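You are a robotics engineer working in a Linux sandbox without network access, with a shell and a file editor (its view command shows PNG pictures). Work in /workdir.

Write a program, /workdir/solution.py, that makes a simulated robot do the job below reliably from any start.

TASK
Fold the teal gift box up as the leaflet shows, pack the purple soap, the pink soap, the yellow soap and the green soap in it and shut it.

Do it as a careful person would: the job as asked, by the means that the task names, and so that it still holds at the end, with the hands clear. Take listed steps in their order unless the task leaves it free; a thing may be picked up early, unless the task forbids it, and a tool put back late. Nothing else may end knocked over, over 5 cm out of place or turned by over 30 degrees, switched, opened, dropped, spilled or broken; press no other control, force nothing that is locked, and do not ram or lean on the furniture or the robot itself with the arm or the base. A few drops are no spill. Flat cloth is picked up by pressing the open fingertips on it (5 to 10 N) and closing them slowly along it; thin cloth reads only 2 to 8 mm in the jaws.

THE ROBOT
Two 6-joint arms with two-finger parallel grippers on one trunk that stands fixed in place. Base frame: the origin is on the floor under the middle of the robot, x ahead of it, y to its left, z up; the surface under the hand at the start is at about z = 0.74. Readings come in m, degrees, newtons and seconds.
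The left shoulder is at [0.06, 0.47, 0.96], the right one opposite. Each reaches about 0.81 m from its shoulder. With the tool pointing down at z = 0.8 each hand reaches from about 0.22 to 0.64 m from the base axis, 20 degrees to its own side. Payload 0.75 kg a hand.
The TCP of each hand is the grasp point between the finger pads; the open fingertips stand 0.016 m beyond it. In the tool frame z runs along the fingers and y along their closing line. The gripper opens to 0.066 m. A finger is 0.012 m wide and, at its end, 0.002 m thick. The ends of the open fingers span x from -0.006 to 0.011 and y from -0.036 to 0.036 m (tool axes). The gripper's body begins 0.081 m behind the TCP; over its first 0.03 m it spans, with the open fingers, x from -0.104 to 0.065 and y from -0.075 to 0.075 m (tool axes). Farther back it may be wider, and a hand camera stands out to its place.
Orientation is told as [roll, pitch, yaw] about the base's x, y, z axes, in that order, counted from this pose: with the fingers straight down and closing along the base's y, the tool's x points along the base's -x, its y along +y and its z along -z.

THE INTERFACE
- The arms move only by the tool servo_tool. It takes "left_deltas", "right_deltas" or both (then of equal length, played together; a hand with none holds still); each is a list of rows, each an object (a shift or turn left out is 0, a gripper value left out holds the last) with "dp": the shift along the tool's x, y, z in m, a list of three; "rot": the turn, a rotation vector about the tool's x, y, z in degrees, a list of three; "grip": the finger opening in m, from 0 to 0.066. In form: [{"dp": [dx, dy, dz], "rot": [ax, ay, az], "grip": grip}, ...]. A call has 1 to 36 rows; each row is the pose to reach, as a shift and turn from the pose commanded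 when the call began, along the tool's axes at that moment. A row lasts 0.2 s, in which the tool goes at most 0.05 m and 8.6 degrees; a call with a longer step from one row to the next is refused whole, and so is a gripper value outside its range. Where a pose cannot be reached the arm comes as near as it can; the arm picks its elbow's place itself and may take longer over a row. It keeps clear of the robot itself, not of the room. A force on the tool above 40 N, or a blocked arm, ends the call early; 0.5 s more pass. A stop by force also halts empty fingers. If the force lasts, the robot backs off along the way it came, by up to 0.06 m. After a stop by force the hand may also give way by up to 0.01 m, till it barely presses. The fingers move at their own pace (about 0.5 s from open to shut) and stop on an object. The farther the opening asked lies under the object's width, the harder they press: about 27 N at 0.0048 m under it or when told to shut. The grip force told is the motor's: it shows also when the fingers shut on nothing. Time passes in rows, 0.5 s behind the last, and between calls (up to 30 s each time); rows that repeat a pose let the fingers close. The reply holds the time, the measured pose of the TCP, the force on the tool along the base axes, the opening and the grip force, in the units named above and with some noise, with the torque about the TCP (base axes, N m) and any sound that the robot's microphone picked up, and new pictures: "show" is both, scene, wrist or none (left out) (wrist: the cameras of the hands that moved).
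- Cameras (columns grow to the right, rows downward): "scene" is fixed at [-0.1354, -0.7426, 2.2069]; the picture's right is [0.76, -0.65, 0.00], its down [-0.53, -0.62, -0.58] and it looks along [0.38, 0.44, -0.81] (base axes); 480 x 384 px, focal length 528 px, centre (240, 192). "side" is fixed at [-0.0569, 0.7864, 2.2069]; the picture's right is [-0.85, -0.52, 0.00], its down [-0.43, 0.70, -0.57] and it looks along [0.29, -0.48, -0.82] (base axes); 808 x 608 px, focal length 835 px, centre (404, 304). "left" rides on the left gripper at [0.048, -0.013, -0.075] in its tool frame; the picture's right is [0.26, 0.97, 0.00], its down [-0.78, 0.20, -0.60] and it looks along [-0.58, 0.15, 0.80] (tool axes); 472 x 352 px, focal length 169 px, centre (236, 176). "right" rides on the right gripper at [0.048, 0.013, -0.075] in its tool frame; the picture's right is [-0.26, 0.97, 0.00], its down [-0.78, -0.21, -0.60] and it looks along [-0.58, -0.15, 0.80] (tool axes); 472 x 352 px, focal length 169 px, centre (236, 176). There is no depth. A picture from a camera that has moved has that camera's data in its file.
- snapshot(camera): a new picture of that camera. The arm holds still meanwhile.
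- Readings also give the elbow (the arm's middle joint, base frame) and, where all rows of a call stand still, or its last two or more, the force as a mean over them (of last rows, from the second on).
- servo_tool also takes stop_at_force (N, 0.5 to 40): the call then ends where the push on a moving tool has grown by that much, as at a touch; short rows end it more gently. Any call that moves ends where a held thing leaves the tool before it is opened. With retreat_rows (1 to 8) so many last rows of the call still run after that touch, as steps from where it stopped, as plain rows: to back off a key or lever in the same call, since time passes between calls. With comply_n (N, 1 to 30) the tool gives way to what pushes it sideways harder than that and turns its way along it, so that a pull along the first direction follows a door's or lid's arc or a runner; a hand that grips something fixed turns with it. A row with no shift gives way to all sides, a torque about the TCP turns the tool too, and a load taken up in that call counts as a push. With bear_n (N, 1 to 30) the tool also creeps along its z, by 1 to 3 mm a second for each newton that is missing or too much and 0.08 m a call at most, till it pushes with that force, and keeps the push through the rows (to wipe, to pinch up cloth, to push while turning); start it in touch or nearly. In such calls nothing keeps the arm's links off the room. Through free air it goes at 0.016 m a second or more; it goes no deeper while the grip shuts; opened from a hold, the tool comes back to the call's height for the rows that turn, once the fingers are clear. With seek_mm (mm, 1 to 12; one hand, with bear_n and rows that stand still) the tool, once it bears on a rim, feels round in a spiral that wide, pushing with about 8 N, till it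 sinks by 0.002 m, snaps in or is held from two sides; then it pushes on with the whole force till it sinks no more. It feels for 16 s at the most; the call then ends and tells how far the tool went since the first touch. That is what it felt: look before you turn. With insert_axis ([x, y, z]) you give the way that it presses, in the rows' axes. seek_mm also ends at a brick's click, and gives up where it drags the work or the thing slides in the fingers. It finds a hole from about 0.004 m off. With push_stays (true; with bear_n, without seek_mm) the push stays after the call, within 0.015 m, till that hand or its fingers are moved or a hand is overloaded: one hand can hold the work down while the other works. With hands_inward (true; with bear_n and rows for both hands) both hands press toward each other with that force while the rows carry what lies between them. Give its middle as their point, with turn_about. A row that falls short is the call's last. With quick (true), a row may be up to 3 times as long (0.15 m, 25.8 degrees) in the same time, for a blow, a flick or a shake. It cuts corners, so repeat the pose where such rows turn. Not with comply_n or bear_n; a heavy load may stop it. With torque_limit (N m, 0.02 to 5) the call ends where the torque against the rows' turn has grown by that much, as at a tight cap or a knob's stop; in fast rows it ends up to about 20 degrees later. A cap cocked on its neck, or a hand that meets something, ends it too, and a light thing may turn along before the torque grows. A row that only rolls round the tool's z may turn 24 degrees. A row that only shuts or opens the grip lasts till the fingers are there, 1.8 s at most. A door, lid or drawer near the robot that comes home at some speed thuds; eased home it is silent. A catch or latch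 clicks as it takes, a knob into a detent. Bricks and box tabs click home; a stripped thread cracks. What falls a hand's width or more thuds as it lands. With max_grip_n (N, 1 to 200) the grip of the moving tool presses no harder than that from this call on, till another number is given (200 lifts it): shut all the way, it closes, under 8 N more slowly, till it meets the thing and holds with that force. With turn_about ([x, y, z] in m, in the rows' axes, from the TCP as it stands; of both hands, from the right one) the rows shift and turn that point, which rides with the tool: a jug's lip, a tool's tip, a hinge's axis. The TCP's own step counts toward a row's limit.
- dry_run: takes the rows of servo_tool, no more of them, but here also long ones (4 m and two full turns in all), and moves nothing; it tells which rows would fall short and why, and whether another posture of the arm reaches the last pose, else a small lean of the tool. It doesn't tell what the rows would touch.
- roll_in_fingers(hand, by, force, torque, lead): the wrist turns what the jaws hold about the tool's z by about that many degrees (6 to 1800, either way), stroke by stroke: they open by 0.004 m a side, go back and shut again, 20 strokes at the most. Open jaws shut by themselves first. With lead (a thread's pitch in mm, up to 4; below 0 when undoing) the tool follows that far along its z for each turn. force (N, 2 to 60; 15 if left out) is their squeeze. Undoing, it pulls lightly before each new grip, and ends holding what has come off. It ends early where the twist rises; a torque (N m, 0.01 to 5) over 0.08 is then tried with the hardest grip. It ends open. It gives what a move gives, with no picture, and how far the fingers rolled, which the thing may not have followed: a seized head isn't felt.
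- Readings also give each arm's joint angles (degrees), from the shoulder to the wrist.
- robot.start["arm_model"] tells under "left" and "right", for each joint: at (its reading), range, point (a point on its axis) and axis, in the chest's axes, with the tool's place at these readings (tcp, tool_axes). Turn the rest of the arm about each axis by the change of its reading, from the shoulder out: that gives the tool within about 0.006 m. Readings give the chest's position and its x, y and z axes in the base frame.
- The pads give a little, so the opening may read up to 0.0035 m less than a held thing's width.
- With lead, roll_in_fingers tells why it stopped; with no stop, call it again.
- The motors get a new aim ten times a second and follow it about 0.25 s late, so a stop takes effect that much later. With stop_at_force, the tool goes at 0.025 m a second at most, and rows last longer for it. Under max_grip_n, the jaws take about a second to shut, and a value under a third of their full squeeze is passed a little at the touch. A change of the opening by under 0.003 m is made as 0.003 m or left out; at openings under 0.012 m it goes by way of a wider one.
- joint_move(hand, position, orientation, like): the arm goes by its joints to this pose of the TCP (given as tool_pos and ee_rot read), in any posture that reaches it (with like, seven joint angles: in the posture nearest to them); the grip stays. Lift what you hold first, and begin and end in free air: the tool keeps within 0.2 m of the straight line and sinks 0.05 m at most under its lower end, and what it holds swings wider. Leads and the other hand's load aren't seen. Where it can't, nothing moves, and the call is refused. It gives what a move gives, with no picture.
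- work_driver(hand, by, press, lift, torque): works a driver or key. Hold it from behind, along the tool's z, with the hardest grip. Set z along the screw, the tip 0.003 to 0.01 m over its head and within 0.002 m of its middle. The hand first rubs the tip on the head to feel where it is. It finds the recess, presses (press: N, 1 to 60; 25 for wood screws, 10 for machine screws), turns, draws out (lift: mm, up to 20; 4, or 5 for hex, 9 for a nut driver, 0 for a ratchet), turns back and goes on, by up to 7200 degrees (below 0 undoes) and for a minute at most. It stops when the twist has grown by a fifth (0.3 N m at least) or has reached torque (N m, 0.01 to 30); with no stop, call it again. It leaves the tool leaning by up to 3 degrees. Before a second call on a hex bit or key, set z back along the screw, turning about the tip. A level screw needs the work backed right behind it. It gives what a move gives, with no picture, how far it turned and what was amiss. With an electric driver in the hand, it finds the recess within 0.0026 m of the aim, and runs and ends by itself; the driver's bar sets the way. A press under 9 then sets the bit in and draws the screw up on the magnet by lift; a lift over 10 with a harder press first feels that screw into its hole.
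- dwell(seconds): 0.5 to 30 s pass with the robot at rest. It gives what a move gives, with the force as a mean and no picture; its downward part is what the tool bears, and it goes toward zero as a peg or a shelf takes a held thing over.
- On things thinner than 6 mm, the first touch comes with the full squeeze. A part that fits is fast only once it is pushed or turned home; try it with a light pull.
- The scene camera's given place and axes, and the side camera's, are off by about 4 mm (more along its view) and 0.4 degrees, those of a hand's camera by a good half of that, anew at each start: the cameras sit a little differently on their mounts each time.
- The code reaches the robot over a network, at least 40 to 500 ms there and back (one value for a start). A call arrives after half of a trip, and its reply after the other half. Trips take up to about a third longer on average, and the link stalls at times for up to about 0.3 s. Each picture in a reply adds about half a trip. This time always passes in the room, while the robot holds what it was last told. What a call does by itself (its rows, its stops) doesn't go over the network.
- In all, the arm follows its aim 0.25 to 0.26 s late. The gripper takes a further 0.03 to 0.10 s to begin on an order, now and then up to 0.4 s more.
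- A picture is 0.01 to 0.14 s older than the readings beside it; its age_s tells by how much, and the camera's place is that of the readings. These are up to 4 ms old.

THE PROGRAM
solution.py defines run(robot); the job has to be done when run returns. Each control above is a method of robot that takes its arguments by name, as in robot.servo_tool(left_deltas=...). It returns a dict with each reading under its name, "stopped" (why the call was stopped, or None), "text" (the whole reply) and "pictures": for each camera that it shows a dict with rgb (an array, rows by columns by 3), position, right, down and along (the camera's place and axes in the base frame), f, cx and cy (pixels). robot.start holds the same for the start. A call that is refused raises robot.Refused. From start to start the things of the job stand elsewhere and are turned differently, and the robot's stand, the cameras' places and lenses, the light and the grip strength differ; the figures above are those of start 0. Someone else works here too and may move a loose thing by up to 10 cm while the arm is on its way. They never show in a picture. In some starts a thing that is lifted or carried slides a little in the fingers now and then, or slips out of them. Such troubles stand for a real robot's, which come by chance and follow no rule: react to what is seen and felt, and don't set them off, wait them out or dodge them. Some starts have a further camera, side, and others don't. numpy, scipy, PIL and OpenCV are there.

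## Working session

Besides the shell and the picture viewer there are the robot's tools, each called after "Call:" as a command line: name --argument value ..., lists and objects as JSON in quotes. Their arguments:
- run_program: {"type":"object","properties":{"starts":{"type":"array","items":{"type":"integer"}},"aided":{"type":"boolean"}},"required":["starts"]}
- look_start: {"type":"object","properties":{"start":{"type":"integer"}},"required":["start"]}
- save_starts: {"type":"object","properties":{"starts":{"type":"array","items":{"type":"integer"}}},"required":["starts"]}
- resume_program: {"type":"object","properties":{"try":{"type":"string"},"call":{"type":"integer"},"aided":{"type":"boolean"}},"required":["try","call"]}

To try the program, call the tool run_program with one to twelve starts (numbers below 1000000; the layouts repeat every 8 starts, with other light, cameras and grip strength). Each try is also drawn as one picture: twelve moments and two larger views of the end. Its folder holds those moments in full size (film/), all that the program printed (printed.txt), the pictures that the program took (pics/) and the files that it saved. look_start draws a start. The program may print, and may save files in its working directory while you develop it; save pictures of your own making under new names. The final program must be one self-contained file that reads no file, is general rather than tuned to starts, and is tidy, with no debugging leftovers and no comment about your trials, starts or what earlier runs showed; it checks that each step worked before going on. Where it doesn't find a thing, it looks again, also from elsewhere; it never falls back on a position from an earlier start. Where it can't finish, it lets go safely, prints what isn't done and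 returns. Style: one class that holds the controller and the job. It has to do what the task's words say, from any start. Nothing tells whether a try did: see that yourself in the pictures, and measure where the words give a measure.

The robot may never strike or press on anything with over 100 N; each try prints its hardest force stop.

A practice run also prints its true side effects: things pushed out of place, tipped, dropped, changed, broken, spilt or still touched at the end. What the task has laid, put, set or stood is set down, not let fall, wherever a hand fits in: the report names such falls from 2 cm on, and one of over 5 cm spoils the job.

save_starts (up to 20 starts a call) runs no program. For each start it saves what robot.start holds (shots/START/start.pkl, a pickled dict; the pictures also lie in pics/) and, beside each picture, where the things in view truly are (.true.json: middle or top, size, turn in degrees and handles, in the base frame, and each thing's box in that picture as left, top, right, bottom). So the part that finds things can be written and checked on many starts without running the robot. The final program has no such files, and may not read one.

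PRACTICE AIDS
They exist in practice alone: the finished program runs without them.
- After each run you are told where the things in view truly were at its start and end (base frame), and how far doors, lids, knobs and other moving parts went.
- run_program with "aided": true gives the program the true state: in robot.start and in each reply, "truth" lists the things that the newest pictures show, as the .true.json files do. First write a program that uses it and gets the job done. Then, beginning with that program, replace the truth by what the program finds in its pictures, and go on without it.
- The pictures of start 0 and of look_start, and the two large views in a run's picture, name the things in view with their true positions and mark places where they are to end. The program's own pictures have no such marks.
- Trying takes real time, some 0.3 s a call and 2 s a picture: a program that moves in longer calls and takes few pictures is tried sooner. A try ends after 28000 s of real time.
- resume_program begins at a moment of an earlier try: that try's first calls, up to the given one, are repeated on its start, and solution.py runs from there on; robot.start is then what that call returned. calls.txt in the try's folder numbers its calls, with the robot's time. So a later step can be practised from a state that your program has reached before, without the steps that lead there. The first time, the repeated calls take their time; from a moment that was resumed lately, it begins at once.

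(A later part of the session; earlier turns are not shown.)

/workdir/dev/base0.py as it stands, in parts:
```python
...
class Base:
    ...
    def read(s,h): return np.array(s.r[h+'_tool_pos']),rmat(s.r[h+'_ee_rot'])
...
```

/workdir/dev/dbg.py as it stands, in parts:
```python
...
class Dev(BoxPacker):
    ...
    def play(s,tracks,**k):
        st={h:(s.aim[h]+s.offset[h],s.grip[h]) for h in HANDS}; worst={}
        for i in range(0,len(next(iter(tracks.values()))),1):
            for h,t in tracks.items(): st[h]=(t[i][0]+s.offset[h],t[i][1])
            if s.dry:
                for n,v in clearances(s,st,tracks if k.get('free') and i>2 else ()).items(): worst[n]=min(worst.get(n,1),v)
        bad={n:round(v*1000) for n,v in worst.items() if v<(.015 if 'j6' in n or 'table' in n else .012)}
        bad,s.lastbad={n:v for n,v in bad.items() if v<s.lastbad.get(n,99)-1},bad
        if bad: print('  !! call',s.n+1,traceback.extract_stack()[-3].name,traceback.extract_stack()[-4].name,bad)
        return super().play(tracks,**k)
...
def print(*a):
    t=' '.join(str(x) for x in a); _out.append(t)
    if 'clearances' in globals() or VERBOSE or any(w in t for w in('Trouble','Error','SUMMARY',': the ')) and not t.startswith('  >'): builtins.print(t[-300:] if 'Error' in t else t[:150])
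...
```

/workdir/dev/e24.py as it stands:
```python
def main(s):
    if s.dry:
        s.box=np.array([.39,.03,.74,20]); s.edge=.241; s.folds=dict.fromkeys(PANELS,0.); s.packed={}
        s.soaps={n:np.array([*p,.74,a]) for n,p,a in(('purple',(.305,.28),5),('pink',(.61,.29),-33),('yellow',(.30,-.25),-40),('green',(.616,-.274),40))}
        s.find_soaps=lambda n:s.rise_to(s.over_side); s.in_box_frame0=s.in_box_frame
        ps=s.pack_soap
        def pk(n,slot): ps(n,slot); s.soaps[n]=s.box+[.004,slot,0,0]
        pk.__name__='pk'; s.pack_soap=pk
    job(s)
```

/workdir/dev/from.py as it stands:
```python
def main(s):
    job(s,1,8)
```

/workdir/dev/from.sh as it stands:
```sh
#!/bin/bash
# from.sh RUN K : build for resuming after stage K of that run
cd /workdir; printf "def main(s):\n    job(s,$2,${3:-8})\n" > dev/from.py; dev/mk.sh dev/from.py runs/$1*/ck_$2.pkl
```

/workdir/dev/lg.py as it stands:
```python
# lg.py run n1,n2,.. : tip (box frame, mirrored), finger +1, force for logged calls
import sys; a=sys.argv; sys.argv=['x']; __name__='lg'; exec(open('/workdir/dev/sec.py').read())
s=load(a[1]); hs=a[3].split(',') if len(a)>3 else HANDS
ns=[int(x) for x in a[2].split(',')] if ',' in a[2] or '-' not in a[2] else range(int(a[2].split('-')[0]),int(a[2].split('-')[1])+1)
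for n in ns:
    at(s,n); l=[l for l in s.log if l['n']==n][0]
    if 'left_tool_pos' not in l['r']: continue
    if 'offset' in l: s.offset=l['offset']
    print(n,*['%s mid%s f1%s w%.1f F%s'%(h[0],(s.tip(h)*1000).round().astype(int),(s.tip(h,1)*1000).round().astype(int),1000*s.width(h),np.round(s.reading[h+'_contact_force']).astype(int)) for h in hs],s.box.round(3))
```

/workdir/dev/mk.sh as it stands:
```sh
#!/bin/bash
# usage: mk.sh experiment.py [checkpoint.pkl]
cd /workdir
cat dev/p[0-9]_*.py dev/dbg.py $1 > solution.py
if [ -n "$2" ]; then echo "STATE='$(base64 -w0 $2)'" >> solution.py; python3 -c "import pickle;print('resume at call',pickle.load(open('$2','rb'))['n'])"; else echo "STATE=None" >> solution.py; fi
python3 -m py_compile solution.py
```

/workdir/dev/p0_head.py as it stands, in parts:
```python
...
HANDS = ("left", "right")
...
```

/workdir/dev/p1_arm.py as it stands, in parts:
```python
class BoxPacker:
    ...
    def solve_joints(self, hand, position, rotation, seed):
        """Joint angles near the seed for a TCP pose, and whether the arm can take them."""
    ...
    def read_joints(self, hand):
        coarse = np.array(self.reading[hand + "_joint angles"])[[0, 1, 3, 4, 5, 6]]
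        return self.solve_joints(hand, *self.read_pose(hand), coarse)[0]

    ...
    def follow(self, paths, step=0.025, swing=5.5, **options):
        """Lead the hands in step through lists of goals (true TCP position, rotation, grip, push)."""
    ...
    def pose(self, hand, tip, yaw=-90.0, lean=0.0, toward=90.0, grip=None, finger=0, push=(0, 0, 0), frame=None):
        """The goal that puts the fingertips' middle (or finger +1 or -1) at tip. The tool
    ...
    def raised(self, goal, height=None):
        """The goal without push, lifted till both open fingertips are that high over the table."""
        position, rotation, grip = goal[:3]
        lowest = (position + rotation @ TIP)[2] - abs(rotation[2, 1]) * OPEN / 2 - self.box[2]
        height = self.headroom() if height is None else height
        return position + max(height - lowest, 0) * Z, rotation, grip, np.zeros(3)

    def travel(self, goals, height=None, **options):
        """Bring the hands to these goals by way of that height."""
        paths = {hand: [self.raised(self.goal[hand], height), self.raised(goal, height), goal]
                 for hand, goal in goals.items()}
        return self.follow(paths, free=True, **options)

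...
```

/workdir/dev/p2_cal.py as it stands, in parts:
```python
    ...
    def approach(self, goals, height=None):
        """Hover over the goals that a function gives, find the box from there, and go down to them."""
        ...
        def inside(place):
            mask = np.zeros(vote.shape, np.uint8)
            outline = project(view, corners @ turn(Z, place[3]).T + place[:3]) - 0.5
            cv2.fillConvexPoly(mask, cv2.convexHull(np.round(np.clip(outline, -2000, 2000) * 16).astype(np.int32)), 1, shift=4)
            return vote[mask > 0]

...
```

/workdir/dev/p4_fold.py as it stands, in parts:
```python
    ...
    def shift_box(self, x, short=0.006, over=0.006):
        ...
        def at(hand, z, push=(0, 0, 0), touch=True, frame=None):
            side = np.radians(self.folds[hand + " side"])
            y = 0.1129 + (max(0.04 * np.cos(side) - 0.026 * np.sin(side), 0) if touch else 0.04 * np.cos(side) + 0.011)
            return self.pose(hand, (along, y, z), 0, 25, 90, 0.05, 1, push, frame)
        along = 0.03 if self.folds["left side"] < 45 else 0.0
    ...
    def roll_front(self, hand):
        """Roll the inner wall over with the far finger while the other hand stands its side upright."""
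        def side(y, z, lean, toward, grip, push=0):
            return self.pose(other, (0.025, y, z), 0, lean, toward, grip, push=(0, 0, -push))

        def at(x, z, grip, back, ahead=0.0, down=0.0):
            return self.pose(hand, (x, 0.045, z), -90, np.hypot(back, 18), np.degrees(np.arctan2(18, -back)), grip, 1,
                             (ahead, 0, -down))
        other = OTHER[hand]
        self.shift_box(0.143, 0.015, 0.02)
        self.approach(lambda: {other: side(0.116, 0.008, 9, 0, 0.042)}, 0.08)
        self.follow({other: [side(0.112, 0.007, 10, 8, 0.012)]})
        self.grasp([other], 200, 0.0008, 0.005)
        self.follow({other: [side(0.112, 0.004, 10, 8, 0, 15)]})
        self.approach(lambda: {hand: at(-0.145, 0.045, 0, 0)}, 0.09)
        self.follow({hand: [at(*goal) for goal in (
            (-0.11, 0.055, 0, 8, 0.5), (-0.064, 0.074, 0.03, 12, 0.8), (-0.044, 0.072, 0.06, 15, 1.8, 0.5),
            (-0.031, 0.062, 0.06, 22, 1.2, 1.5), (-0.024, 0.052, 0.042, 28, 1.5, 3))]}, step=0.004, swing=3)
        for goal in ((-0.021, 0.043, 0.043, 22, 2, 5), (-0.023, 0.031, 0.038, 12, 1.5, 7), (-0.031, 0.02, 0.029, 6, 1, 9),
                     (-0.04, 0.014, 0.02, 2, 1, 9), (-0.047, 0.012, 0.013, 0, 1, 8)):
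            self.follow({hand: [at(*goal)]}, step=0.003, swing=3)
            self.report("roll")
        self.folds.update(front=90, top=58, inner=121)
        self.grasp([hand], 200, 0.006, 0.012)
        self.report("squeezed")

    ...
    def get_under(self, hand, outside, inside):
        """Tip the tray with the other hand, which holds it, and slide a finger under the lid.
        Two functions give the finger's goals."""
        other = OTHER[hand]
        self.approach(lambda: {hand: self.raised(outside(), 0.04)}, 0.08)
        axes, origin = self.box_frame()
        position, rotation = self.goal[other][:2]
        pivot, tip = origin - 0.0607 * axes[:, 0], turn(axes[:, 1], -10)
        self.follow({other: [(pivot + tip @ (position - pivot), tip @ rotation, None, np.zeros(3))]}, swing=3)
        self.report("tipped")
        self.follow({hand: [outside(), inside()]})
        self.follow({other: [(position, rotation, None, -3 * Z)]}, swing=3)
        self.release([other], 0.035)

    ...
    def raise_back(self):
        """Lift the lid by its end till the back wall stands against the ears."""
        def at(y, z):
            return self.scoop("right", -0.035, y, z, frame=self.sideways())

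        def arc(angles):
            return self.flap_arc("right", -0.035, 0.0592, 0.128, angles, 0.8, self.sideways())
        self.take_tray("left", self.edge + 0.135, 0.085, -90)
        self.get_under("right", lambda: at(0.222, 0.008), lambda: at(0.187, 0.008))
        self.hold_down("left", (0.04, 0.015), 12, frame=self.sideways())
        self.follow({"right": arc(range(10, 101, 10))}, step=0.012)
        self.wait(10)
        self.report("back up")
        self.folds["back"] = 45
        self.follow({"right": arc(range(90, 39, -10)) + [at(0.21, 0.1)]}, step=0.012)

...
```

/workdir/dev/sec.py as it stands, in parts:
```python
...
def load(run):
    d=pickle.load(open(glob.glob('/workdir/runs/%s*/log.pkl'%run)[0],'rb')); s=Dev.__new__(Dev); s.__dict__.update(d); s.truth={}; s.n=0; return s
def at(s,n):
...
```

```bash
cd /workdir && python3 - <<'E'
import pickle,glob
for f in sorted(glob.glob('runs/*/log.pkl')):
    try: d=pickle.load(open(f,'rb'))
    except Exception as e: print(f,e); continue
    log=d['log'] if isinstance(d,dict) else d
    for l in log:
        try:
            r=l['r']
            if r.get('stopped') and 'left the tool' not in r['stopped']:
                h='left' if 'left hand' in r['stopped'] else 'right'
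                print(f[5:8],l['n'],r['stopped'][:85],r[h+'_joint angles'],r[h+'_contact_force'])
        except Exception as e: pass
E
```

```text
013 37 stopped in row 7 (left hand): the force on the tool passed its limit at 40 N (the rea [43.2, 26.3, 0.0, 133.5, 98.2, 36.8, -61.3] [2.1, -2.5, -0.1]
017 24 stopped in row 7 (left hand): the force on the tool passed its limit at 40 N (the rea [41.2, 27.9, 0.0, 131.0, 91.2, 39.8, -52.4] [3.9, 0.1, 1.4]
019 44 stopped in row 10 (left hand): the force on the tool passed its limit at 40 N (the re [40.9, 33.0, 0.0, 111.0, 77.9, 39.9, -36.0] [0.6, 1.1, 3.5]
022 58 stopped in row 14 (left hand): the force on the tool passed its limit at 40 N (the re [60.6, 30.9, 0.0, 103.6, 0.0, 49.1, 56.1] [1.5, -1.7, 2.8]
023 79 stopped in row 19 (right hand): the force on the tool passed its limit at 46 N (the r [63.4, 27.6, 0.0, 106.4, 3.2, 45.0, -104.0] [-0.7, -2.2, -1.2]
029 111 stopped in row 3 (left hand): the force on the tool passed its limit at 40 N (the rea [55.8, 33.1, 0.0, 94.9, 0.0, 32.1, -35.8] [4.7, -5.8, 0.7]
031 115 stopped in row 1 (right hand): the force on the tool passed its limit at 40 N (the re [44.4, 55.1, 0.0, 59.6, 3.9, 76.2, 48.8] [5.9, 5.5, 1.2]
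045 143 stopped in row 5 (right hand): the force on the tool passed its limit at 40 N (the re [26.9, 55.1, 0.0, 66.6, 57.2, 47.8, -2.8] [-16.5, -7.1, 3.1]
049 281 stopped in row 5 (right hand): the force on the tool passed its limit at 40 N (the re [49.1, 44.2, 0.0, 77.0, 52.1, 31.7, -71.4] [-3.7, -4.1, 2.1]
053 282 stopped in row 2 (right hand): the force on the tool passed its limit at 40 N (the re [49.3, 36.6, 0.0, 87.7, 59.4, 30.7, -79.4] [2.4, 2.7, 2.3]
057 57 stopped in row 5 (right hand): the force on the tool passed its limit at 50 N (the re [40.6, 30.4, 0.0, 127.4, 75.7, 45.5, -58.8] [4.4, 0.4, 3.1]
057 70 stopped in row 6 (right hand): the force on the tool passed its limit at 46 N (the re [40.4, 30.7, 0.0, 127.3, 75.3, 46.1, -58.8] [0.5, -4.3, 8.9]
057 83 stopped in row 5 (right hand): the force on the tool passed its limit at 48 N (the re [39.5, 30.1, 0.0, 128.5, 75.3, 46.0, -61.9] [1.0, -0.4, 3.9]
058 33 stopped in row 7 (left hand): the force on the tool passed its limit at 40 N (the rea [42.9, 25.2, 0.0, 124.3, 49.7, 11.5, 33.7] [5.5, -5.4, -3.8]
058 44 stopped in row 8 (left hand): the force on the tool passed its limit at 40 N (the rea [42.9, 25.1, 0.0, 124.2, 44.2, 11.9, 38.9] [0.0, 1.8, 4.1]
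058 55 stopped in row 7 (left hand): the force on the tool passed its limit at 40 N (the rea [42.8, 24.9, 0.0, 124.6, 46.7, 11.8, 35.9] [-6.5, 7.2, 9.0]
058 66 stopped in row 8 (left hand): the force on the tool passed its limit at 40 N (the rea [42.8, 25.1, 0.0, 124.4, 51.0, 11.3, 32.1] [2.7, -2.7, -4.2]
```

```bash
cd /workdir
cat > dev/q.py <<'E'
import sys; a=sys.argv; sys.argv=['x']; __name__='lg'; exec(open('/workdir/dev/sec.py').read())
s=load('058'); at(s,31); s.grip={h:.05 for h in HANDS}
q0={h:s.read_joints(h) for h in HANDS}
for lean,toward in((5,90),(10,90),(15,90),(25,90),(35,90),(45,90)):
    row=[]
    for box in([.38,.04,.74,31],[.38,0,.74,15],[.38,0,.74,0],[.29,0,.74,0],[.29,.02,.74,0],[.33,0,.74,0],[.39,0,.74,0]):
        s.box=np.array(box)
        for y in (.153,.113):
            g=s.pose('left',(.03 if y>.15 else 0,y,0),0,lean,toward,.05,1)
            q=s.solve_joints('left',g[0],g[1],np.array([50,25,110,0,45,50.]))[0]; row.append(int(q[4]))
    print(lean,toward,row)
E
python3 dev/q.py
```

```text
5 90 [34, 39, 42, 45, 47, 48, 38, 40, 36, 38, 42, 43, 49, 49]
10 90 [27, 31, 36, 38, 43, 43, 33, 34, 31, 32, 37, 37, 44, 44]
15 90 [20, 24, 30, 31, 39, 38, 28, 28, 27, 27, 33, 32, 40, 39]
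25 90 [7, 9, 20, 20, 33, 31, 23, 21, 23, 20, 28, 25, 35, 32]
35 90 [15, 10, 20, 17, 34, 30, 26, 22, 27, 23, 29, 25, 35, 31]
45 90 [32, 27, 30, 26, 39, 35, 36, 32, 37, 34, 37, 33, 40, 36]
```

```bash
cd /workdir && python3 - <<'E'
p='dev/p4_fold.py'; t=open(p).read()
t=t.replace("0.04 * np.cos(side) - 0.026 * np.sin(side)","0.04 * np.cos(side) - 0.012 * np.sin(side)").replace("(along, y, z), 0, 25, 90, 0.05, 1, push, frame)","(along, y, z), 0, 10, 90, 0.05, 1, push, frame)")
open(p,'w').write(t)
p='dev/dbg.py'; t=open(p).read()
t=t.replace("if v<(.015 if 'j6' in n or 'table' in n else .012)","if v<(.022 if 'j6' in n else .015 if 'table' in n else .012)")
open(p,'w').write(t)
p='dev/e24.py'; t=open(p).read()
t=t.replace("[.39,.03,.74,20]); s.edge=.241","[.38,.04,.74,31]); s.edge=.246")
open(p,'w').write(t)
E
dev/mk.sh dev/e24.py runs/004_start5/ck_cal.pkl && python3 dev/dry.py; dev/from.sh 057 1
```

```text
resume at call 8
  !! call 18 travel approach {'left stand': 1}
  !! call 21 start_side attempt {'left stand': -6}
  !! call 24 rise_to inspect {'right finger/base': 9}
  !! call 26 travel approach {'right stand': 1}
  !! call 29 start_side attempt {'right stand': -6}
  !! call 32 rise_to inspect {'left finger/base': 8}
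  !! call 44 rise_to inspect {'right finger/base': 9}
  !! call 56 rise_to inspect {'left finger/base': 8}
  !! call 64 travel approach {'left stand': 8}
  !! call 73 travel approach {'right stand': 8}
  !! call 82 travel approach {'left stand': 1}
  !! call 85 hold_down raise_front {'right body/right side': 4}
  !! call 86 raise_front attempt {'left stand': -7}
  !! call 90 rise_to inspect {'right finger/base': 9}
  !! call 104 travel approach {'left stand': 9}
  !! call 105 roll_front lock_front {'left j6': 20}
  !! call 123 travel approach {'hands': 9}
  !! call 130 rise_to inspect {'left finger/top': 8, 'right finger/top': 9}
  !! call 138 get_under fold_flap {'right j6': 15}
  !! call 151 rise_to inspect {'right finger/lid': 9}
  !! call 158 get_under fold_flap {'left j6': 15}
  !! call 171 rise_to inspect {'left finger/lid': 10}
  !! call 191 rise_to inspect {'left finger/lid': 8}
  !! call 207 rise_to inspect {'left finger/base': 8}
  !! call 211 take_tray move_tray {'left body/left wing': 1}
  !! call 229 take_soap pack_soap {'left j6': 19}
  !! call 270 steer shut_lid {'right body/tuck': 2}
  !! call 271 steer shut_lid {'right body/lid': 1}
  !! call 272 steer shut_lid {'right body/left wing': 2}
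  !! call 273 steer shut_lid {'right body/tuck': 3}
  !! call 278 steer shut_lid {'right body/lid': 2, 'right body/tuck': 1}
  !! call 280 steer shut_lid {'hands': 10}
dry: calls 285 time 924
resume at call 28
```

Call:
resume_program --try "057_start4" --call 28 --aided true

```text
start 4: the program ran to its end; ended at 983 s after 338 calls; force stops 0; side effects: none; picture: runs/059_start4/film.png
truly, at the start (base frame, m): teal gift box middle [0.387, 0.028, 0.741], turned -59.0 degrees; purple soap middle [0.434, 0.323, 0.749], turned -83.0 degrees; teal gift box inside top [0.388, 0.029, 0.743], turned -59.0 degrees; pink soap middle [0.551, 0.316, 0.749], turned -103.0 degrees; yellow soap middle [0.508, -0.168, 0.749], turned -112.0 degrees; green soap middle [0.603, -0.264, 0.749], turned -54.0 degrees; teal gift box right front ear middle [0.386, -0.127, 0.741], turned to 0.0 degrees (shut 90.0, open 0.0); teal gift box front wall middle [0.319, -0.014, 0.741], turned to -0.0 degrees (shut 90.0, open 0.0); teal gift box wall top middle [0.298, -0.026, 0.741], turned to -0.0 degrees (shut 90.0, open 0.0); teal gift box inner wall middle [0.278, -0.038, 0.741], turned to -0.0 degrees (shut 90.0, open 0.0); teal gift box right side middle [0.456, -0.085, 0.741], turned to 0.0 degrees (shut 90.0, open 0.0); teal gift box right back ear middle [0.523, -0.043, 0.741], turned to 0.0 degrees (shut 90.0, open 0.0); teal gift box back wall middle [0.455, 0.07, 0.741], turned to -0.0 degrees (shut 90.0, open 0.0); teal gift box left side middle [0.318, 0.141, 0.741], turned to 0.0 degrees (shut 90.0, open 0.0); teal gift box left back ear middle [0.385, 0.182, 0.741], turned to 0.0 degrees (shut 90.0, open 0.0); teal gift box left front ear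 middle [0.249, 0.098, 0.741], turned to -0.0 degrees (shut 90.0, open 0.0)
truly, at the end (base frame, m): teal gift box middle [0.381, 0.091, 0.741], turned -179.0 degrees; purple soap middle [0.434, 0.323, 0.749], turned -83.0 degrees; teal gift box inside top [0.381, 0.089, 0.743], turned -179.0 degrees; pink soap middle [0.551, 0.316, 0.749], turned -103.0 degrees; yellow soap middle [0.5, -0.242, 0.749], turned -90.0 degrees; green soap middle [0.603, -0.264, 0.749], turned -54.0 degrees; teal gift box wall top middle [0.38, 0.147, 0.783], turned to 83.0 degrees (shut 90.0, open 0.0); teal gift box front wall middle [0.38, 0.15, 0.762], turned to 89.3 degrees (shut 90.0, open 0.0); teal gift box inner wall middle [0.38, 0.143, 0.763], turned to 96.0 degrees (shut 90.0, open 0.0); teal gift box lid flap middle [0.386, -0.131, 0.751], turned to 36.2 degrees (shut 90.0, open 0.0); teal gift box right front ear middle [0.294, 0.144, 0.762], turned to 89.5 degrees (shut 90.0, open 0.0); teal gift box right side middle [0.269, 0.088, 0.762], turned to 89.5 degrees (shut 90.0, open 0.0); teal gift box lid middle [0.385, -0.064, 0.742], turned to -0.1 degrees (shut 90.0, open 0.0); teal gift box left side middle [0.493, 0.093, 0.762], turned to 89.5 degrees (shut 90.0, open 0.0); teal gift box right lid wing middle [0.28, -0.069, 0.756], turned to 99.5 degrees (shut 90.0, open 0.0); teal gift box left lid wing middle [0.489, -0.064, 0.756], turned to 100.3 degrees (shut 90.0, open 0.0)
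truly, parts that move: teal gift box right front ear turns from 90 (shut) to 0 (open) degrees: 0 at the start, 0 to 135.6 on the way, 89.5 at the end; teal gift box front wall turns from 90 (shut) to 0 (open) degrees: -0 at the start, -3.6 to 91.8 on the way, 89.3 at the end; teal gift box wall top turns from 90 (shut) to 0 (open) degrees: -0 at the start, -0 to 94.2 on the way, 83 at the end; teal gift box inner wall turns from 90 (shut) to 0 (open) degrees: -0 at the start, -0 to 109.7 on the way, 96 at the end; teal gift box right side turns from 90 (shut) to 0 (open) degrees: 0 at the start, 0 to 132.9 on the way, 89.5 at the end; teal gift box right back ear turns from 90 (shut) to 0 (open) degrees: 0 at the start, -1.9 to 143.1 on the way, 84.2 at the end; teal gift box back wall turns from 90 (shut) to 0 (open) degrees: -0 at the start, -9 to 1.6 on the way, 0.1 at the end; teal gift box left side turns from 90 (shut) to 0 (open) degrees: 0 at the start, 0 to 131.1 on the way, 89.5 at the end
Trouble the back does not stay folded
SUMMARY done 6 calls 360 back=0 front=89 inner=96 lbe=83 lfe=90 ls=90 lw=100 lid=-0 rbe=84 rfe=90 rs=90 rw=100 top=83 tuck=36
```

```bash
cd /workdir && cut -c1-190 runs/059_start4/out.txt
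```

```text
31 app:shift_box a0.99 n219 mv [-1  0  0] err [-0.6 -0.5 -0. ] 
38 ins:shift_box a0.99 n388 mv [0 0 0] err [-3.1  1.5  0.3] 
38 finger at -0.07927569749465824 0.0
41 app:start_side a0.99 n358 mv [2 0 0] err [-1.6  2.   0.2] 
46 side started | lfe=18 ls=43 | ([0.298, 0.006, 0.741], 1.0, 0) | err L [ 2  4 -3] R [0 1 1] Ft -1.1 0.1
50 ins:fold a0.99 n392 mv [0 3 0] err [-2.4  2.9 -0.1] ls=23~1(21.3) lfe=12~7(6.1)
50 finger at -0.08100463135737329 0.0
53 app:start_side a0.99 n365 mv [0 0 0] err [-2.8  2.5 -0.1] 
58 side started | lfe=6 ls=21 rfe=25 rs=40 | ([0.299, 0.004, 0.741], 1.0, 0) | err L [ 0 -1  3] R [ 2 -4 -3] Ft -0.1 -1.0
62 ins:fold a0.99 n389 mv [ 2 -3  0] err [-1.9  1.8  0.1] rs=21~1(19.6) rfe=7~10(10.5)
65 app:fold_side a0.99 n341 mv [1 2 0] err [-1.4  3.3 -0.3] 
70 steer | ls=111 rfe=10 rs=20 | ([0.3, 0.007, 0.741], 0.0, 0) | err L [0 0 1] R [1 1 3] Ft -1.4 -0.1
71 steer | front=-2 ls=120 | ([0.3, 0.007, 0.741], 0.0, 0) | err L [0 0 0] R [1 1 3] Ft -1.3 -0.1
72 steer | lfe=4 ls=126 | ([0.3, 0.007, 0.741], 0.0, 0) | err L [0 1 0] R [1 1 3] Ft -1.3 -0.1
73 steer | ls=128 | ([0.3, 0.007, 0.741], 0.0, 0) | err L [0 1 0] R [1 1 3] Ft -1.2 -0.1
74 side over | ls=131 | ([0.3, 0.007, 0.741], 0.0, 0) | err L [ 0 -1 -1] R [1 1 3] Ft -1.0 -0.1
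78 ins:fold a0.98 n425 mv [0 2 0] err [-3.3  1.8  0.2] ls=70~4(77.6)
81 app:fold_side a0.99 n377 mv [ 1 -1  0] err [-2.6  1.1  0.5] 
86 steer | ls=78 rs=113 | ([0.303, 0.005, 0.741], 1.0, 0) | err L [ 1 -2  4] R [1 0 1] Ft -0.2 -1.4
87 steer | front=-4 rfe=8 rs=122 | ([0.303, 0.005, 0.741], 1.0, 0) | err L [ 1 -2  4] R [ 1 -1  0] Ft -0.2 -1.6
88 steer | rfe=6 rs=128 | ([0.303, 0.005, 0.741], 1.0, 0) | err L [ 1 -2  4] R [0 0 0] Ft -0.2 -1.6
89 steer | rs=131 | ([0.303, 0.005, 0.741], 1.0, 0) | err L [ 1 -2  4] R [0 0 0] Ft -0.2 -1.6
90 side over | front=-2 rfe=2 rs=133 | ([0.303, 0.004, 0.741], 1.0, 0) | err L [ 1 -2  4] R [ 1  1 -1] Ft -0.2 -1.5
94 ins:fold a0.99 n441 mv [ 1 -4  0] err [-4.   0.7  0.2] rs=72~4(78.7)
== ck 2 call 94 t 246.2
97 app:shift_box a0.97 n161 mv [2 1 0] err [-2.3  1.6  0.1] 
104 ins:shift_box a0.98 n454 mv [-1 -1  0] err [-1.1  0.5  0.2] 
107 app:fold_ears a0.96 n69 mv [ 0  4 -1] err [-1.3  4.1 -1.1] 
112 ear over | front=0 lfe=141 ls=87 rbe=143 rfe=7 rs=88 | ([0.337, 0.007, 0.744], 1.0, 0) | err L [-2 -2  0] R [ 7 -1  3] Ft 0.8 -0.8
117 ins:fold a0.98 n490 mv [1 0 0] err [-1.2  0.9  0.2] lfe=85~10(83.6) rbe=85~1(84.5)
120 app:fold_ears a0.96 n81 mv [3 3 1] err [1.7 4.3 1.1] 
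125 ear over | lbe=141 lfe=84 ls=89 rbe=84 rfe=136 rs=86 | ([0.342, 0.012, 0.745], -1.0, 1) | err L [12  5  5] R [-5  2  0] Ft -1.9 1.6
130 ins:fold a0.98 n494 mv [-2 -5  0] err [-0.8  1.1  0.2] lbe=83~1(83.6) rfe=81~2(80.4)
== ck 3 call 130 t 345.7
130 radius 0.0614368861168742 0.0
133 app:raise_front a0.98 n423 mv [ 1 -1  0] err [ 0.5 -0.2  0.2] 
140 front up | front=86 lbe=84 lfe=89 ls=77 rfe=88 rs=76 top=2 | ([0.337, 0.006, 0.741], 1.0, 0) | err L [-3  4 -6] R [1 1 0] Ft 0.0 -0.1
145 ins:fold a0.99 n499 mv [-1  3  0] err [-2.5  0.9  0.3] front=51~0(47.3)
== ck 4 call 145 t 398.1
148 app:shift_box a0.94 n232 mv [ 2  3 -1] err [-0.7  4.4 -0.4] 
155 ins:shift_box a0.98 n478 mv [-7 -2  1] err [-3.5  0.2  0.2] 
158 app:roll_front a0.96 n303 mv [1 2 0] err [-2.7  2.  -0.1] 
165 app:roll_front a0.99 n68 mv [-1 15 -1] err [-7.  11.  -0.4] 
168 roll | front=92 inner=29 lfe=102 ls=83 rfe=111 rs=88 top=61 | ([0.394, 0.01, 0.741], 0.0, 0) | err L [ 0 -3  4] R [2 3 3] Ft 2.2 0.2
169 roll | front=88 inner=55 lfe=92 ls=86 rfe=89 top=68 | ([0.394, 0.01, 0.741], -1.0, 0) | err L [8 2 1] R [2 3 3] Ft 0.1 0.2
170 roll | inner=66 lfe=89 ls=88 top=83 | ([0.393, 0.011, 0.741], 0.0, 0) | err L [ 7  5 -3] R [2 3 3] Ft -0.4 0.2
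171 roll | inner=78 top=85 | ([0.393, 0.011, 0.741], 0.0, 0) | err L [ 9  7 -4] R [2 3 3] Ft -0.6 0.2
172 roll | inner=93 top=76 | ([0.393, 0.011, 0.741], 0.0, 0) | err L [10  7 -2] R [2 3 3] Ft -1.1 0.2
173 squeezed | inner=110 top=70 | ([0.394, 0.01, 0.741], 0.0, 0) | err L [ 8  7 -3] R [2 3 3] Ft -0.8 0.2
179 app:press_top a0.88 n175 mv [ 10 -14   1] err [-0.4 -2.4  1. ] 
181 press 10.0 [-7.6, -9.7, 21.9] [-0.0504  0.0726  0.0444]
182 press 15.509792496960134 [0.0, -2.3, 27.2] [-0.05    0.0725  0.044 ]
  > 183 heard: click, click
183 press 19.50184388911633 [0.4, -2.8, 31.2] [-0.0496  0.0725  0.0437]
184 pressed | front=90 inner=100 top=80 | ([0.394, 0.01, 0.742], 0.0, 0) | err L [ 8  6 -4] R [ 2 -2  2] Ft -0.8 -0.0
185 released | inner=96 top=83 | ([0.394, 0.01, 0.741], 0.0, 0) | err L [ 4  3 -4] R [ 2 -2  1] Ft -0.7 -0.0
188 app:press_top a0.85 n344 mv [-6  4 -1] err [-6.2  1.2  0.3] 
190 press 10.0 [-5.2, 6.9, 29.3] [-0.0505  0.0707  0.0505]
191 pressed | inner=85 rs=90 top=94 | ([0.394, 0.01, 0.741], 0.0, 0) | err L [1 1 9] R [ 3 -2  0] Ft -0.3 -0.1
194 ins:fold a0.93 n617 mv [ 5 -1  0] err [-0.8  0.2  0. ] front=89~0(89.3) top=105~8(94.1) inner=90~10(84.9)
== ck 5 call 194 t 517.6
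197 app:take_tray a0.98 n482 mv [1 2 0] err [-0.2  2.   0.4] 
203 app:get_under a0.98 n174 mv [ 1 -1 -1] err [-0.5  2.  -0.5] 
205 tipped |  | ([0.35, -0.047, 0.752], 0.0, 10) | err L [-1 -1  0] R [2 0 0] Ft 0.3 -0.4
210 held | inner=87 lw=22 | ([0.35, -0.043, 0.742], 2.0, 0) | err L [ 2  1 -1] R [1 1 1] Ft -0.3 0.2
212 steer | lw=141 | ([0.35, -0.043, 0.742], 1.0, 0) | err L [ 3  3 -1] R [1 1 1] Ft -1.8 0.1
213 steer | lw=154 | ([0.35, -0.043, 0.742], 1.0, 0) | err L [3 2 0] R [1 1 1] Ft -1.7 0.1
214 steer | lw=160 | ([0.35, -0.043, 0.742], 1.0, 0) | err L [2 1 0] R [1 1 1] Ft -1.5 0.1
215 steer | lw=165 | ([0.35, -0.043, 0.742], 1.0, 0) | err L [1 1 0] R [1 1 1] Ft -1.4 0.1
216 flap over | lw=168 | ([0.35, -0.043, 0.742], 1.0, 0) | err L [-1 -2 -1] R [1 1 1] Ft -1.1 0.1
220 ins:fold a0.98 n565 mv [-3  2  1] err [-3.5  1.2  0. ] lw=104~2(100.4)
223 app:take_tray a0.98 n454 mv [ 2 -2  0] err [-1.4 -1.3  0.2] 
229 app:get_under a0.99 n211 mv [-1 -1  1] err [ 1.1 -2.8  0.6] 
231 tipped | top=92 | ([0.346, 0.059, 0.753], 1.0, 10) | err L [0 1 0] R [-2  1 -2] Ft -0.1 0.1
236 held | lw=100 rw=18 | ([0.348, 0.055, 0.742], 0.0, 0) | err L [ 2 -2  4] R [ 1 -1 -2] Ft 0.3 -0.1
238 steer | rw=134 | ([0.348, 0.055, 0.742], 0.0, 0) | err L [ 2 -2  3] R [ 4 -4  0] Ft 0.3 -1.8
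239 steer | rw=148 | ([0.348, 0.055, 0.742], 0.0, 0) | err L [ 2 -2  3] R [ 5 -4  0] Ft 0.3 -2.0
240 steer | rw=160 | ([0.348, 0.055, 0.742], 0.0, 0) | err L [ 2 -2  3] R [1 0 0] Ft 0.3 -1.8
241 steer | rw=164 | ([0.348, 0.055, 0.742], 0.0, 0) | err L [ 2 -2  3] R [-3  4  1] Ft 0.3 -1.2
242 flap over | inner=88 rw=166 | ([0.348, 0.055, 0.742], 0.0, 0) | err L [ 2 -2  3] R [-3  5  0] Ft 0.3 -1.1
246 ins:fold a0.98 n595 mv [-3  1 -1] err [-3.3  0.5  0. ] rw=105~2(99.6)
249 app:take_tray a0.98 n501 mv [ 4 -2  0] err [ 0.5 -1.6 -0.2] 
255 app:get_under a0.98 n250 mv [ 1 -3  1] err [-0.1 -1.8  0.9] 
257 tipped | rw=100 | ([0.384, 0.091, 0.751], -89.0, 9) | err L [ 0 -1  0] R [-3  0 -1] Ft 0.3 0.1
262 held | top=89 tuck=11 | ([0.39, 0.09, 0.742], -89.0, 0) | err L [ 3 -2  3] R [ 2 -1 -2] Ft -0.1 -0.2
264 steer | tuck=83 | ([0.391, 0.091, 0.742], -90.0, 0) | err L [ 3 -1  4] R [ 2 -3 -1] Ft -0.1 -2.2
265 steer | tuck=99 | ([0.391, 0.091, 0.742], -90.0, 0) | err L [ 3 -1  4] R [ 2 -1 -1] Ft -0.1 -2.4
266 steer | tuck=107 | ([0.391, 0.091, 0.742], -90.0, 0) | err L [ 3 -1  4] R [-1 -1 -1] Ft -0.1 -2.4
267 steer | tuck=113 | ([0.391, 0.091, 0.742], -90.0, 0) | err L [ 3 -1  4] R [-1 -1 -2] Ft -0.1 -2.2
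268 flap over | tuck=117 | ([0.391, 0.091, 0.742], -90.0, 0) | err L [ 3 -1  4] R [-1  1 -2] Ft -0.1 -2.0
272 ins:fold a0.98 n530 mv [ 8  3 -1] err [ 2.  -0.3 -0. ] tuck=63~2(68.9)
== ck 6 call 272 t 718.6
275 app:take_tray a0.98 n459 mv [-1  0  0] err [ 1.5 -0.6  0.2] 
281 app:get_under a0.97 n173 mv [1 2 0] err [ 1.8  3.3 -0. ] 
283 tipped | inner=91 lid=-5 tuck=69 | ([0.381, 0.091, 0.75], -89.0, 8) | err L [-1 -2  0] R [0 0 0] Ft 0.7 -0.2
290 back up | top=88 | ([0.384, 0.09, 0.741], -89.0, 0) | err L [-1 -1  2] R [0 3 1] Ft 0.1 -0.1
294 ins:fold a0.98 n506 mv [ 3 -5  0] err [ 2.7 -2.   0.4] back=0~0(0.1)
297 app:take_tray a0.97 n454 mv [ 2 -1  0] err [ 4.3 -3.4  0.2] 
303 app:get_under a0.98 n176 mv [ 3 -6  2] err [ 6.7 -4.4  1.8] 
305 tipped | inner=94 tuck=36 | ([0.379, 0.092, 0.751], -89.0, 9) | err L [ 1 -2  2] R [-2  1 -1] Ft 0.3 0.4
312 back up | top=86 | ([0.382, 0.09, 0.741], -89.0, 0) | err L [ 1 -2  6] R [-2  3  1] Ft 0.1 -0.1
316 ins:fold a0.99 n525 mv [-2  1 -1] err [ 2.6 -2.4  0.5] back=0~0(0.0)
319 app:take_tray a0.98 n457 mv [2 0 0] err [ 4.  -2.8  0.2] 
325 app:get_under a0.98 n188 mv [ 0 -6  2] err [ 5.3 -4.9  2. ] 
327 tipped | lid=-4 | ([0.378, 0.092, 0.75], -89.0, 9) | err L [ 0 -2  2] R [-2  1 -1] Ft 0.5 0.4
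334 back up |  | ([0.381, 0.091, 0.741], -89.0, 0) | err L [ 0 -2  6] R [-1  3  0] Ft 0.2 -0.0
338 ins:fold a0.99 n528 mv [ 0  4 -1] err [ 3.  -2.2  0.4] back=0~0(0.0)
341 app:take_tray a0.98 n452 mv [ 1 -1  0] err [ 4.2 -3.1  0. ] 
347 app:get_under a0.99 n179 mv [ 3 -6  2] err [ 7.1 -4.6  1.9] 
349 tipped | inner=96 | ([0.379, 0.092, 0.75], -89.0, 9) | err L [ 1 -1  1] R [-3  0 -1] Ft 0.4 0.3
356 back up | top=83 | ([0.381, 0.091, 0.741], -89.0, 0) | err L [ 1 -2  6] R [-2  2  1] Ft 0.2 0.0
360 ins:fold a0.99 n546 mv [-3  4 -1] err [ 2.4 -1.9  0.4] back=0~0(0.1)
Trouble the back does not stay folded
SUMMARY done 6 calls 360 back=0 front=89 inner=96 lbe=83 lfe=90 ls=90 lw=100 lid=-0 rbe=84 rfe=90 rs=90 rw=100 top=83 tuck=36
```

```bash
cd /workdir && python3 dev/sec.py 059 282,283,284,285,289,291 0 0.12 && python3 dev/lg.py 059 280-291 right && cat dev/e19.py dev/e20.py | head -80
```

```text
282 r mid[195  34  63] f1[218  34  40] w66.0 F[ 1 -1  4] [  0.38    0.084   0.739 -90.149]
283 r mid[196  32  63] f1[219  33  39] w66.0 F[ 0 -1  4] [  0.379   0.084   0.739 -90.055]
284 r mid[163  33  31] f1[186  33   8] w66.0 F[-7 -6  6] [  0.381   0.087   0.739 -90.663]
285 r mid[161  33  32] f1[184  33   8] w66.0 F[-6 -6  4] [  0.381   0.086   0.739 -90.26 ]
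286 r mid[160  33  32] f1[184  33   8] w66.0 F[-6 -4  5] [  0.381   0.086   0.739 -90.26 ]
287 r mid[160  32  32] f1[183  32   8] w66.0 F[-4 -4  4] [  0.381   0.086   0.739 -90.26 ]
288 r mid[158  33  32] f1[182  33   8] w66.0 F[-3 -3  3] [  0.382   0.084   0.739 -90.36 ]
289 r mid[ 12  36 152] f1[ 35  36 129] w66.0 F[ -8 -12   1] [  0.382   0.084   0.739 -90.255]
290 r mid[ 11  35 152] f1[ 34  35 129] w66.0 F[-5 -7  1] [  0.382   0.084   0.739 -90.254]
291 r mid[183  35 123] f1[206  35 100] w66.0 F[ 9  7 -6] [  0.382   0.084   0.739 -90.26 ]
def main(s):
    s.raise_back(); s.inspect('back','lid'); s.ck('back')
    s.take_tray('left',.35,0,0); s.release(['left'],.035); s.inspect('back'); s.ck('ready')
    for n,y in (('purple',.073),('pink',.0245),('yellow',.073),('green',.0245)):
        f=s.soap(n); h='left' if f[1]>0 else 'right'; s.pack_soap(h,f,y); s.retire(h)
        if not s.dry: print(s.truth[n+' soap']['centre'],s.truth[n+' soap']['yaw'],s.truth[n+' soap']['tilt'])
    s.inspect('back'); s.ck('packed')
    s.shut_lid(); s.inspect('lid'); s.ck('shut')
def main(s):
    s.shut_lid(); s.inspect('lid'); s.ck('shut'); s.shot('scene')
```

View /tmp/v.png

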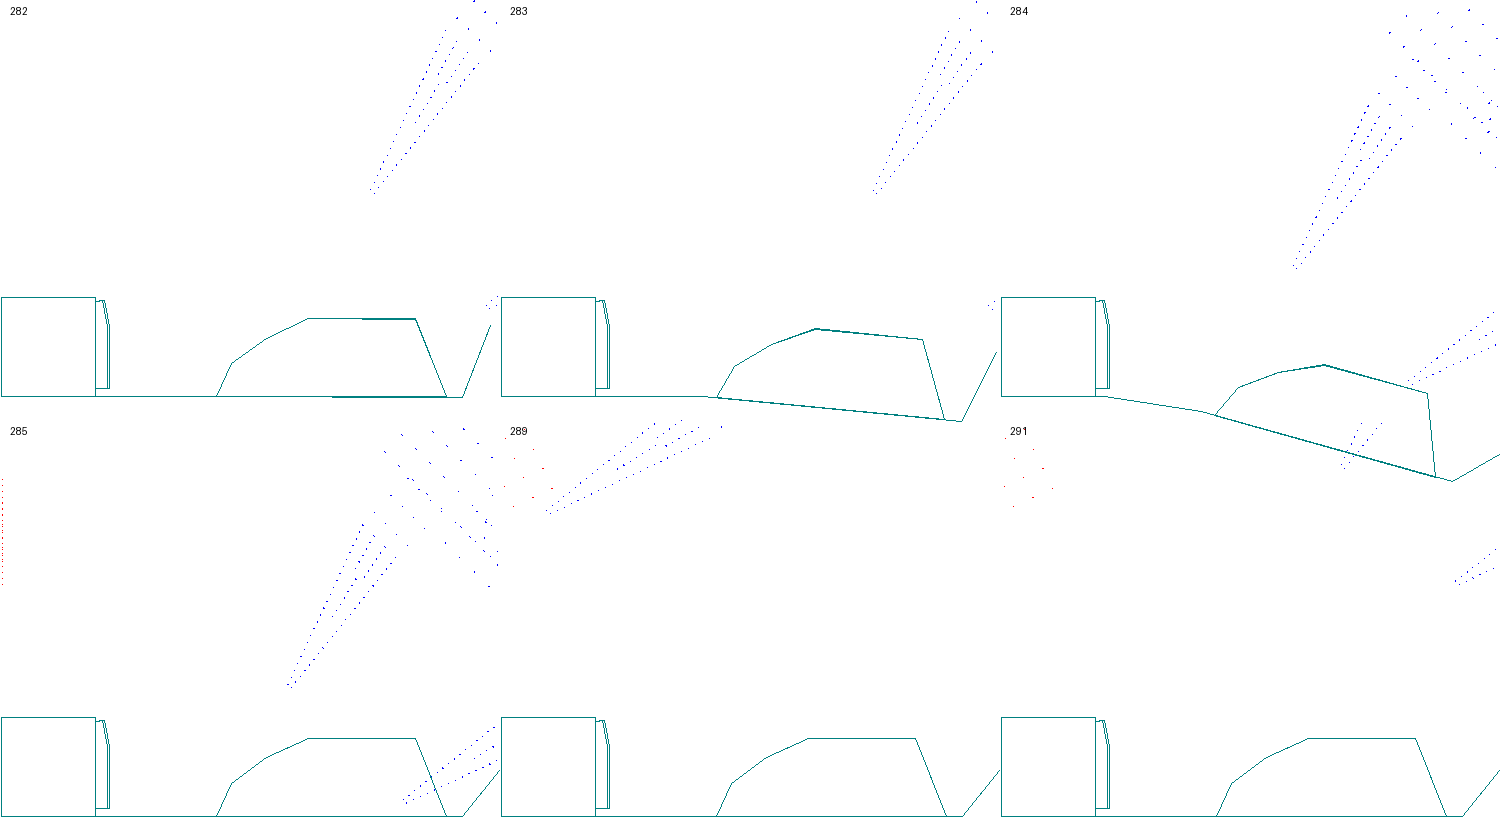

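```bash
cd /workdir && python3 - <<'E'
p='dev/p4_fold.py'; t=open(p).read()
t=t.replace("self.approach(lambda: {hand: self.raised(outside(), 0.04)}, 0.08)","self.approach(lambda: {hand: outside()}, 0.07)")
t=t.replace("self.follow({hand: [outside(), inside()]})","self.follow({hand: [inside()]}, step=0.012)")
t=t.replace("lambda: at(0.222, 0.008), lambda: at(0.187, 0.008))","lambda: at(0.242, 0.006), lambda: at(0.187, 0.006))")
t=t.replace("""        self.approach(lambda: {other: side(0.116, 0.008, 9, 0, 0.042)}, 0.08)
""","""        self.approach(lambda: {other: side(0.116, 0.008, 9, 0, 0.042)}, 0.08)
""")
t=t.replace("        self.approach(lambda: {hand: at(-0.145, 0.045, 0, 0)}, 0.09)\n","        self.folds[other + \" side\"] = 88\n        self.travel({hand: at(-0.145, 0.045, 0, 0)}, 0.09)\n")
open(p,'w').write(t)
E
dev/from.sh 059 6
```

```text
resume at call 272
```

Call:
resume_program --try "059_start4" --call 272 --aided true

```text
start 4: the program ran to its end; ended at 960 s after 109 calls; force stops 1, the hardest at 40 N; side effects: none; picture: runs/060_start4/film.png
truly, at the start (base frame, m): teal gift box middle [0.387, 0.028, 0.741], turned -59.0 degrees; purple soap middle [0.434, 0.323, 0.749], turned -83.0 degrees; teal gift box inside top [0.388, 0.029, 0.743], turned -59.0 degrees; pink soap middle [0.551, 0.316, 0.749], turned -103.0 degrees; yellow soap middle [0.508, -0.168, 0.749], turned -112.0 degrees; green soap middle [0.603, -0.264, 0.749], turned -54.0 degrees; teal gift box right front ear middle [0.386, -0.127, 0.741], turned to 0.0 degrees (shut 90.0, open 0.0); teal gift box front wall middle [0.319, -0.014, 0.741], turned to -0.0 degrees (shut 90.0, open 0.0); teal gift box wall top middle [0.298, -0.026,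 0.741], turned to -0.0 degrees (shut 90.0, open 0.0); teal gift box inner wall middle [0.278, -0.038, 0.741], turned to -0.0 degrees (shut 90.0, open 0.0); teal gift box right side middle [0.456, -0.085, 0.741], turned to 0.0 degrees (shut 90.0, open 0.0); teal gift box right back ear middle [0.523, -0.043, 0.741], turned to 0.0 degrees (shut 90.0, open 0.0); teal gift box back wall middle [0.455, 0.07, 0.741], turned to -0.0 degrees (shut 90.0, open 0.0); teal gift box left side middle [0.318, 0.141, 0.741], turned to 0.0 degrees (shut 90.0, open 0.0); teal gift box left back ear middle [0.385, 0.182, 0.741], turned to 0.0 degrees (shut 90.0, open 0.0); teal gift box left front ear middle [0.249, 0.098, 0.741], turned to -0.0 degrees (shut 90.0, open 0.0)
truly, at the end (base frame, m): teal gift box middle [0.351, -0.009, 0.741], turned -88.0 degrees; purple soap middle [0.354, 0.066, 0.752], turned -87.0 degrees; teal gift box inside top [0.352, -0.009, 0.743], turned -88.0 degrees; pink soap middle [0.551, 0.316, 0.749], turned -103.0 degrees; yellow soap middle [0.355, -0.078, 0.752], turned -90.0 degrees; green soap middle [0.603, -0.264, 0.749], turned -54.0 degrees; teal gift box right lid wing middle [0.472, -0.11, 0.82], turned to 99.5 degrees (shut 90.0, open 0.0); teal gift box left lid wing middle [0.466, 0.099, 0.82], turned to 100.3 degrees (shut 90.0, open 0.0); teal gift box right side middle [0.354, -0.121, 0.762], turned to 88.8 degrees (shut 90.0, open 0.0); teal gift box left side middle [0.348, 0.103, 0.762], turned to 88.8 degrees (shut 90.0, open 0.0); teal gift box right back ear middle [0.411, -0.096, 0.762], turned to 84.8 degrees (shut 90.0, open 0.0); teal gift box left back ear middle [0.406, 0.081, 0.762], turned to 84.7 degrees (shut 90.0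, open 0.0); teal gift box right front ear middle [0.297, -0.096, 0.762], turned to 89.5 degrees (shut 90.0, open 0.0); teal gift box lid middle [0.478, -0.005, 0.808], turned to 0.2 degrees (shut 90.0, open 0.0); teal gift box lid flap middle [0.519, -0.004, 0.862], turned to 34.9 degrees (shut 90.0, open 0.0); teal gift box wall top middle [0.295, -0.01, 0.783], turned to 87.4 degrees (shut 90.0, open 0.0)
truly, parts that move: teal gift box right front ear turns from 90 (shut) to 0 (open) degrees: 0 at the start, 0 to 135.6 on the way, 89.5 at the end; teal gift box front wall turns from 90 (shut) to 0 (open) degrees: -0 at the start, -3.6 to 91.8 on the way, 89.3 at the end; teal gift box wall top turns from 90 (shut) to 0 (open) degrees: -0 at the start, -0 to 94.2 on the way, 87.4 at the end; teal gift box inner wall turns from 90 (shut) to 0 (open) degrees: -0 at the start, -0 to 109.7 on the way, 91.6 at the end; teal gift box right side turns from 90 (shut) to 0 (open) degrees: 0 at the start, 0 to 132.9 on the way, 88.8 at the end; teal gift box right back ear turns from 90 (shut) to 0 (open) degrees: 0 at the start, -1.9 to 143.1 on the way, 84.8 at the end; teal gift box back wall turns from 90 (shut) to 0 (open) degrees: -0 at the start, -1 to 89.6 on the way, 44.4 at the end; teal gift box left side turns from 90 (shut) to 0 (open) degrees: 0 at the start, 0 to 131.1 on the way, 88.8 at the end
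raise_back: the arm was stopped: stopped in row 4 (left hand): the force on the tool passed its limit at 40 N (the readings are from after the stop); 
Trouble the yellow soap is not in the box
SUMMARY done 7 calls 381 back=44 front=89 inner=92 lbe=85 lfe=90 ls=89 lw=100 lid=0 rbe=85 rfe=90 rs=89 rw=100 top=87 tuck=35
```

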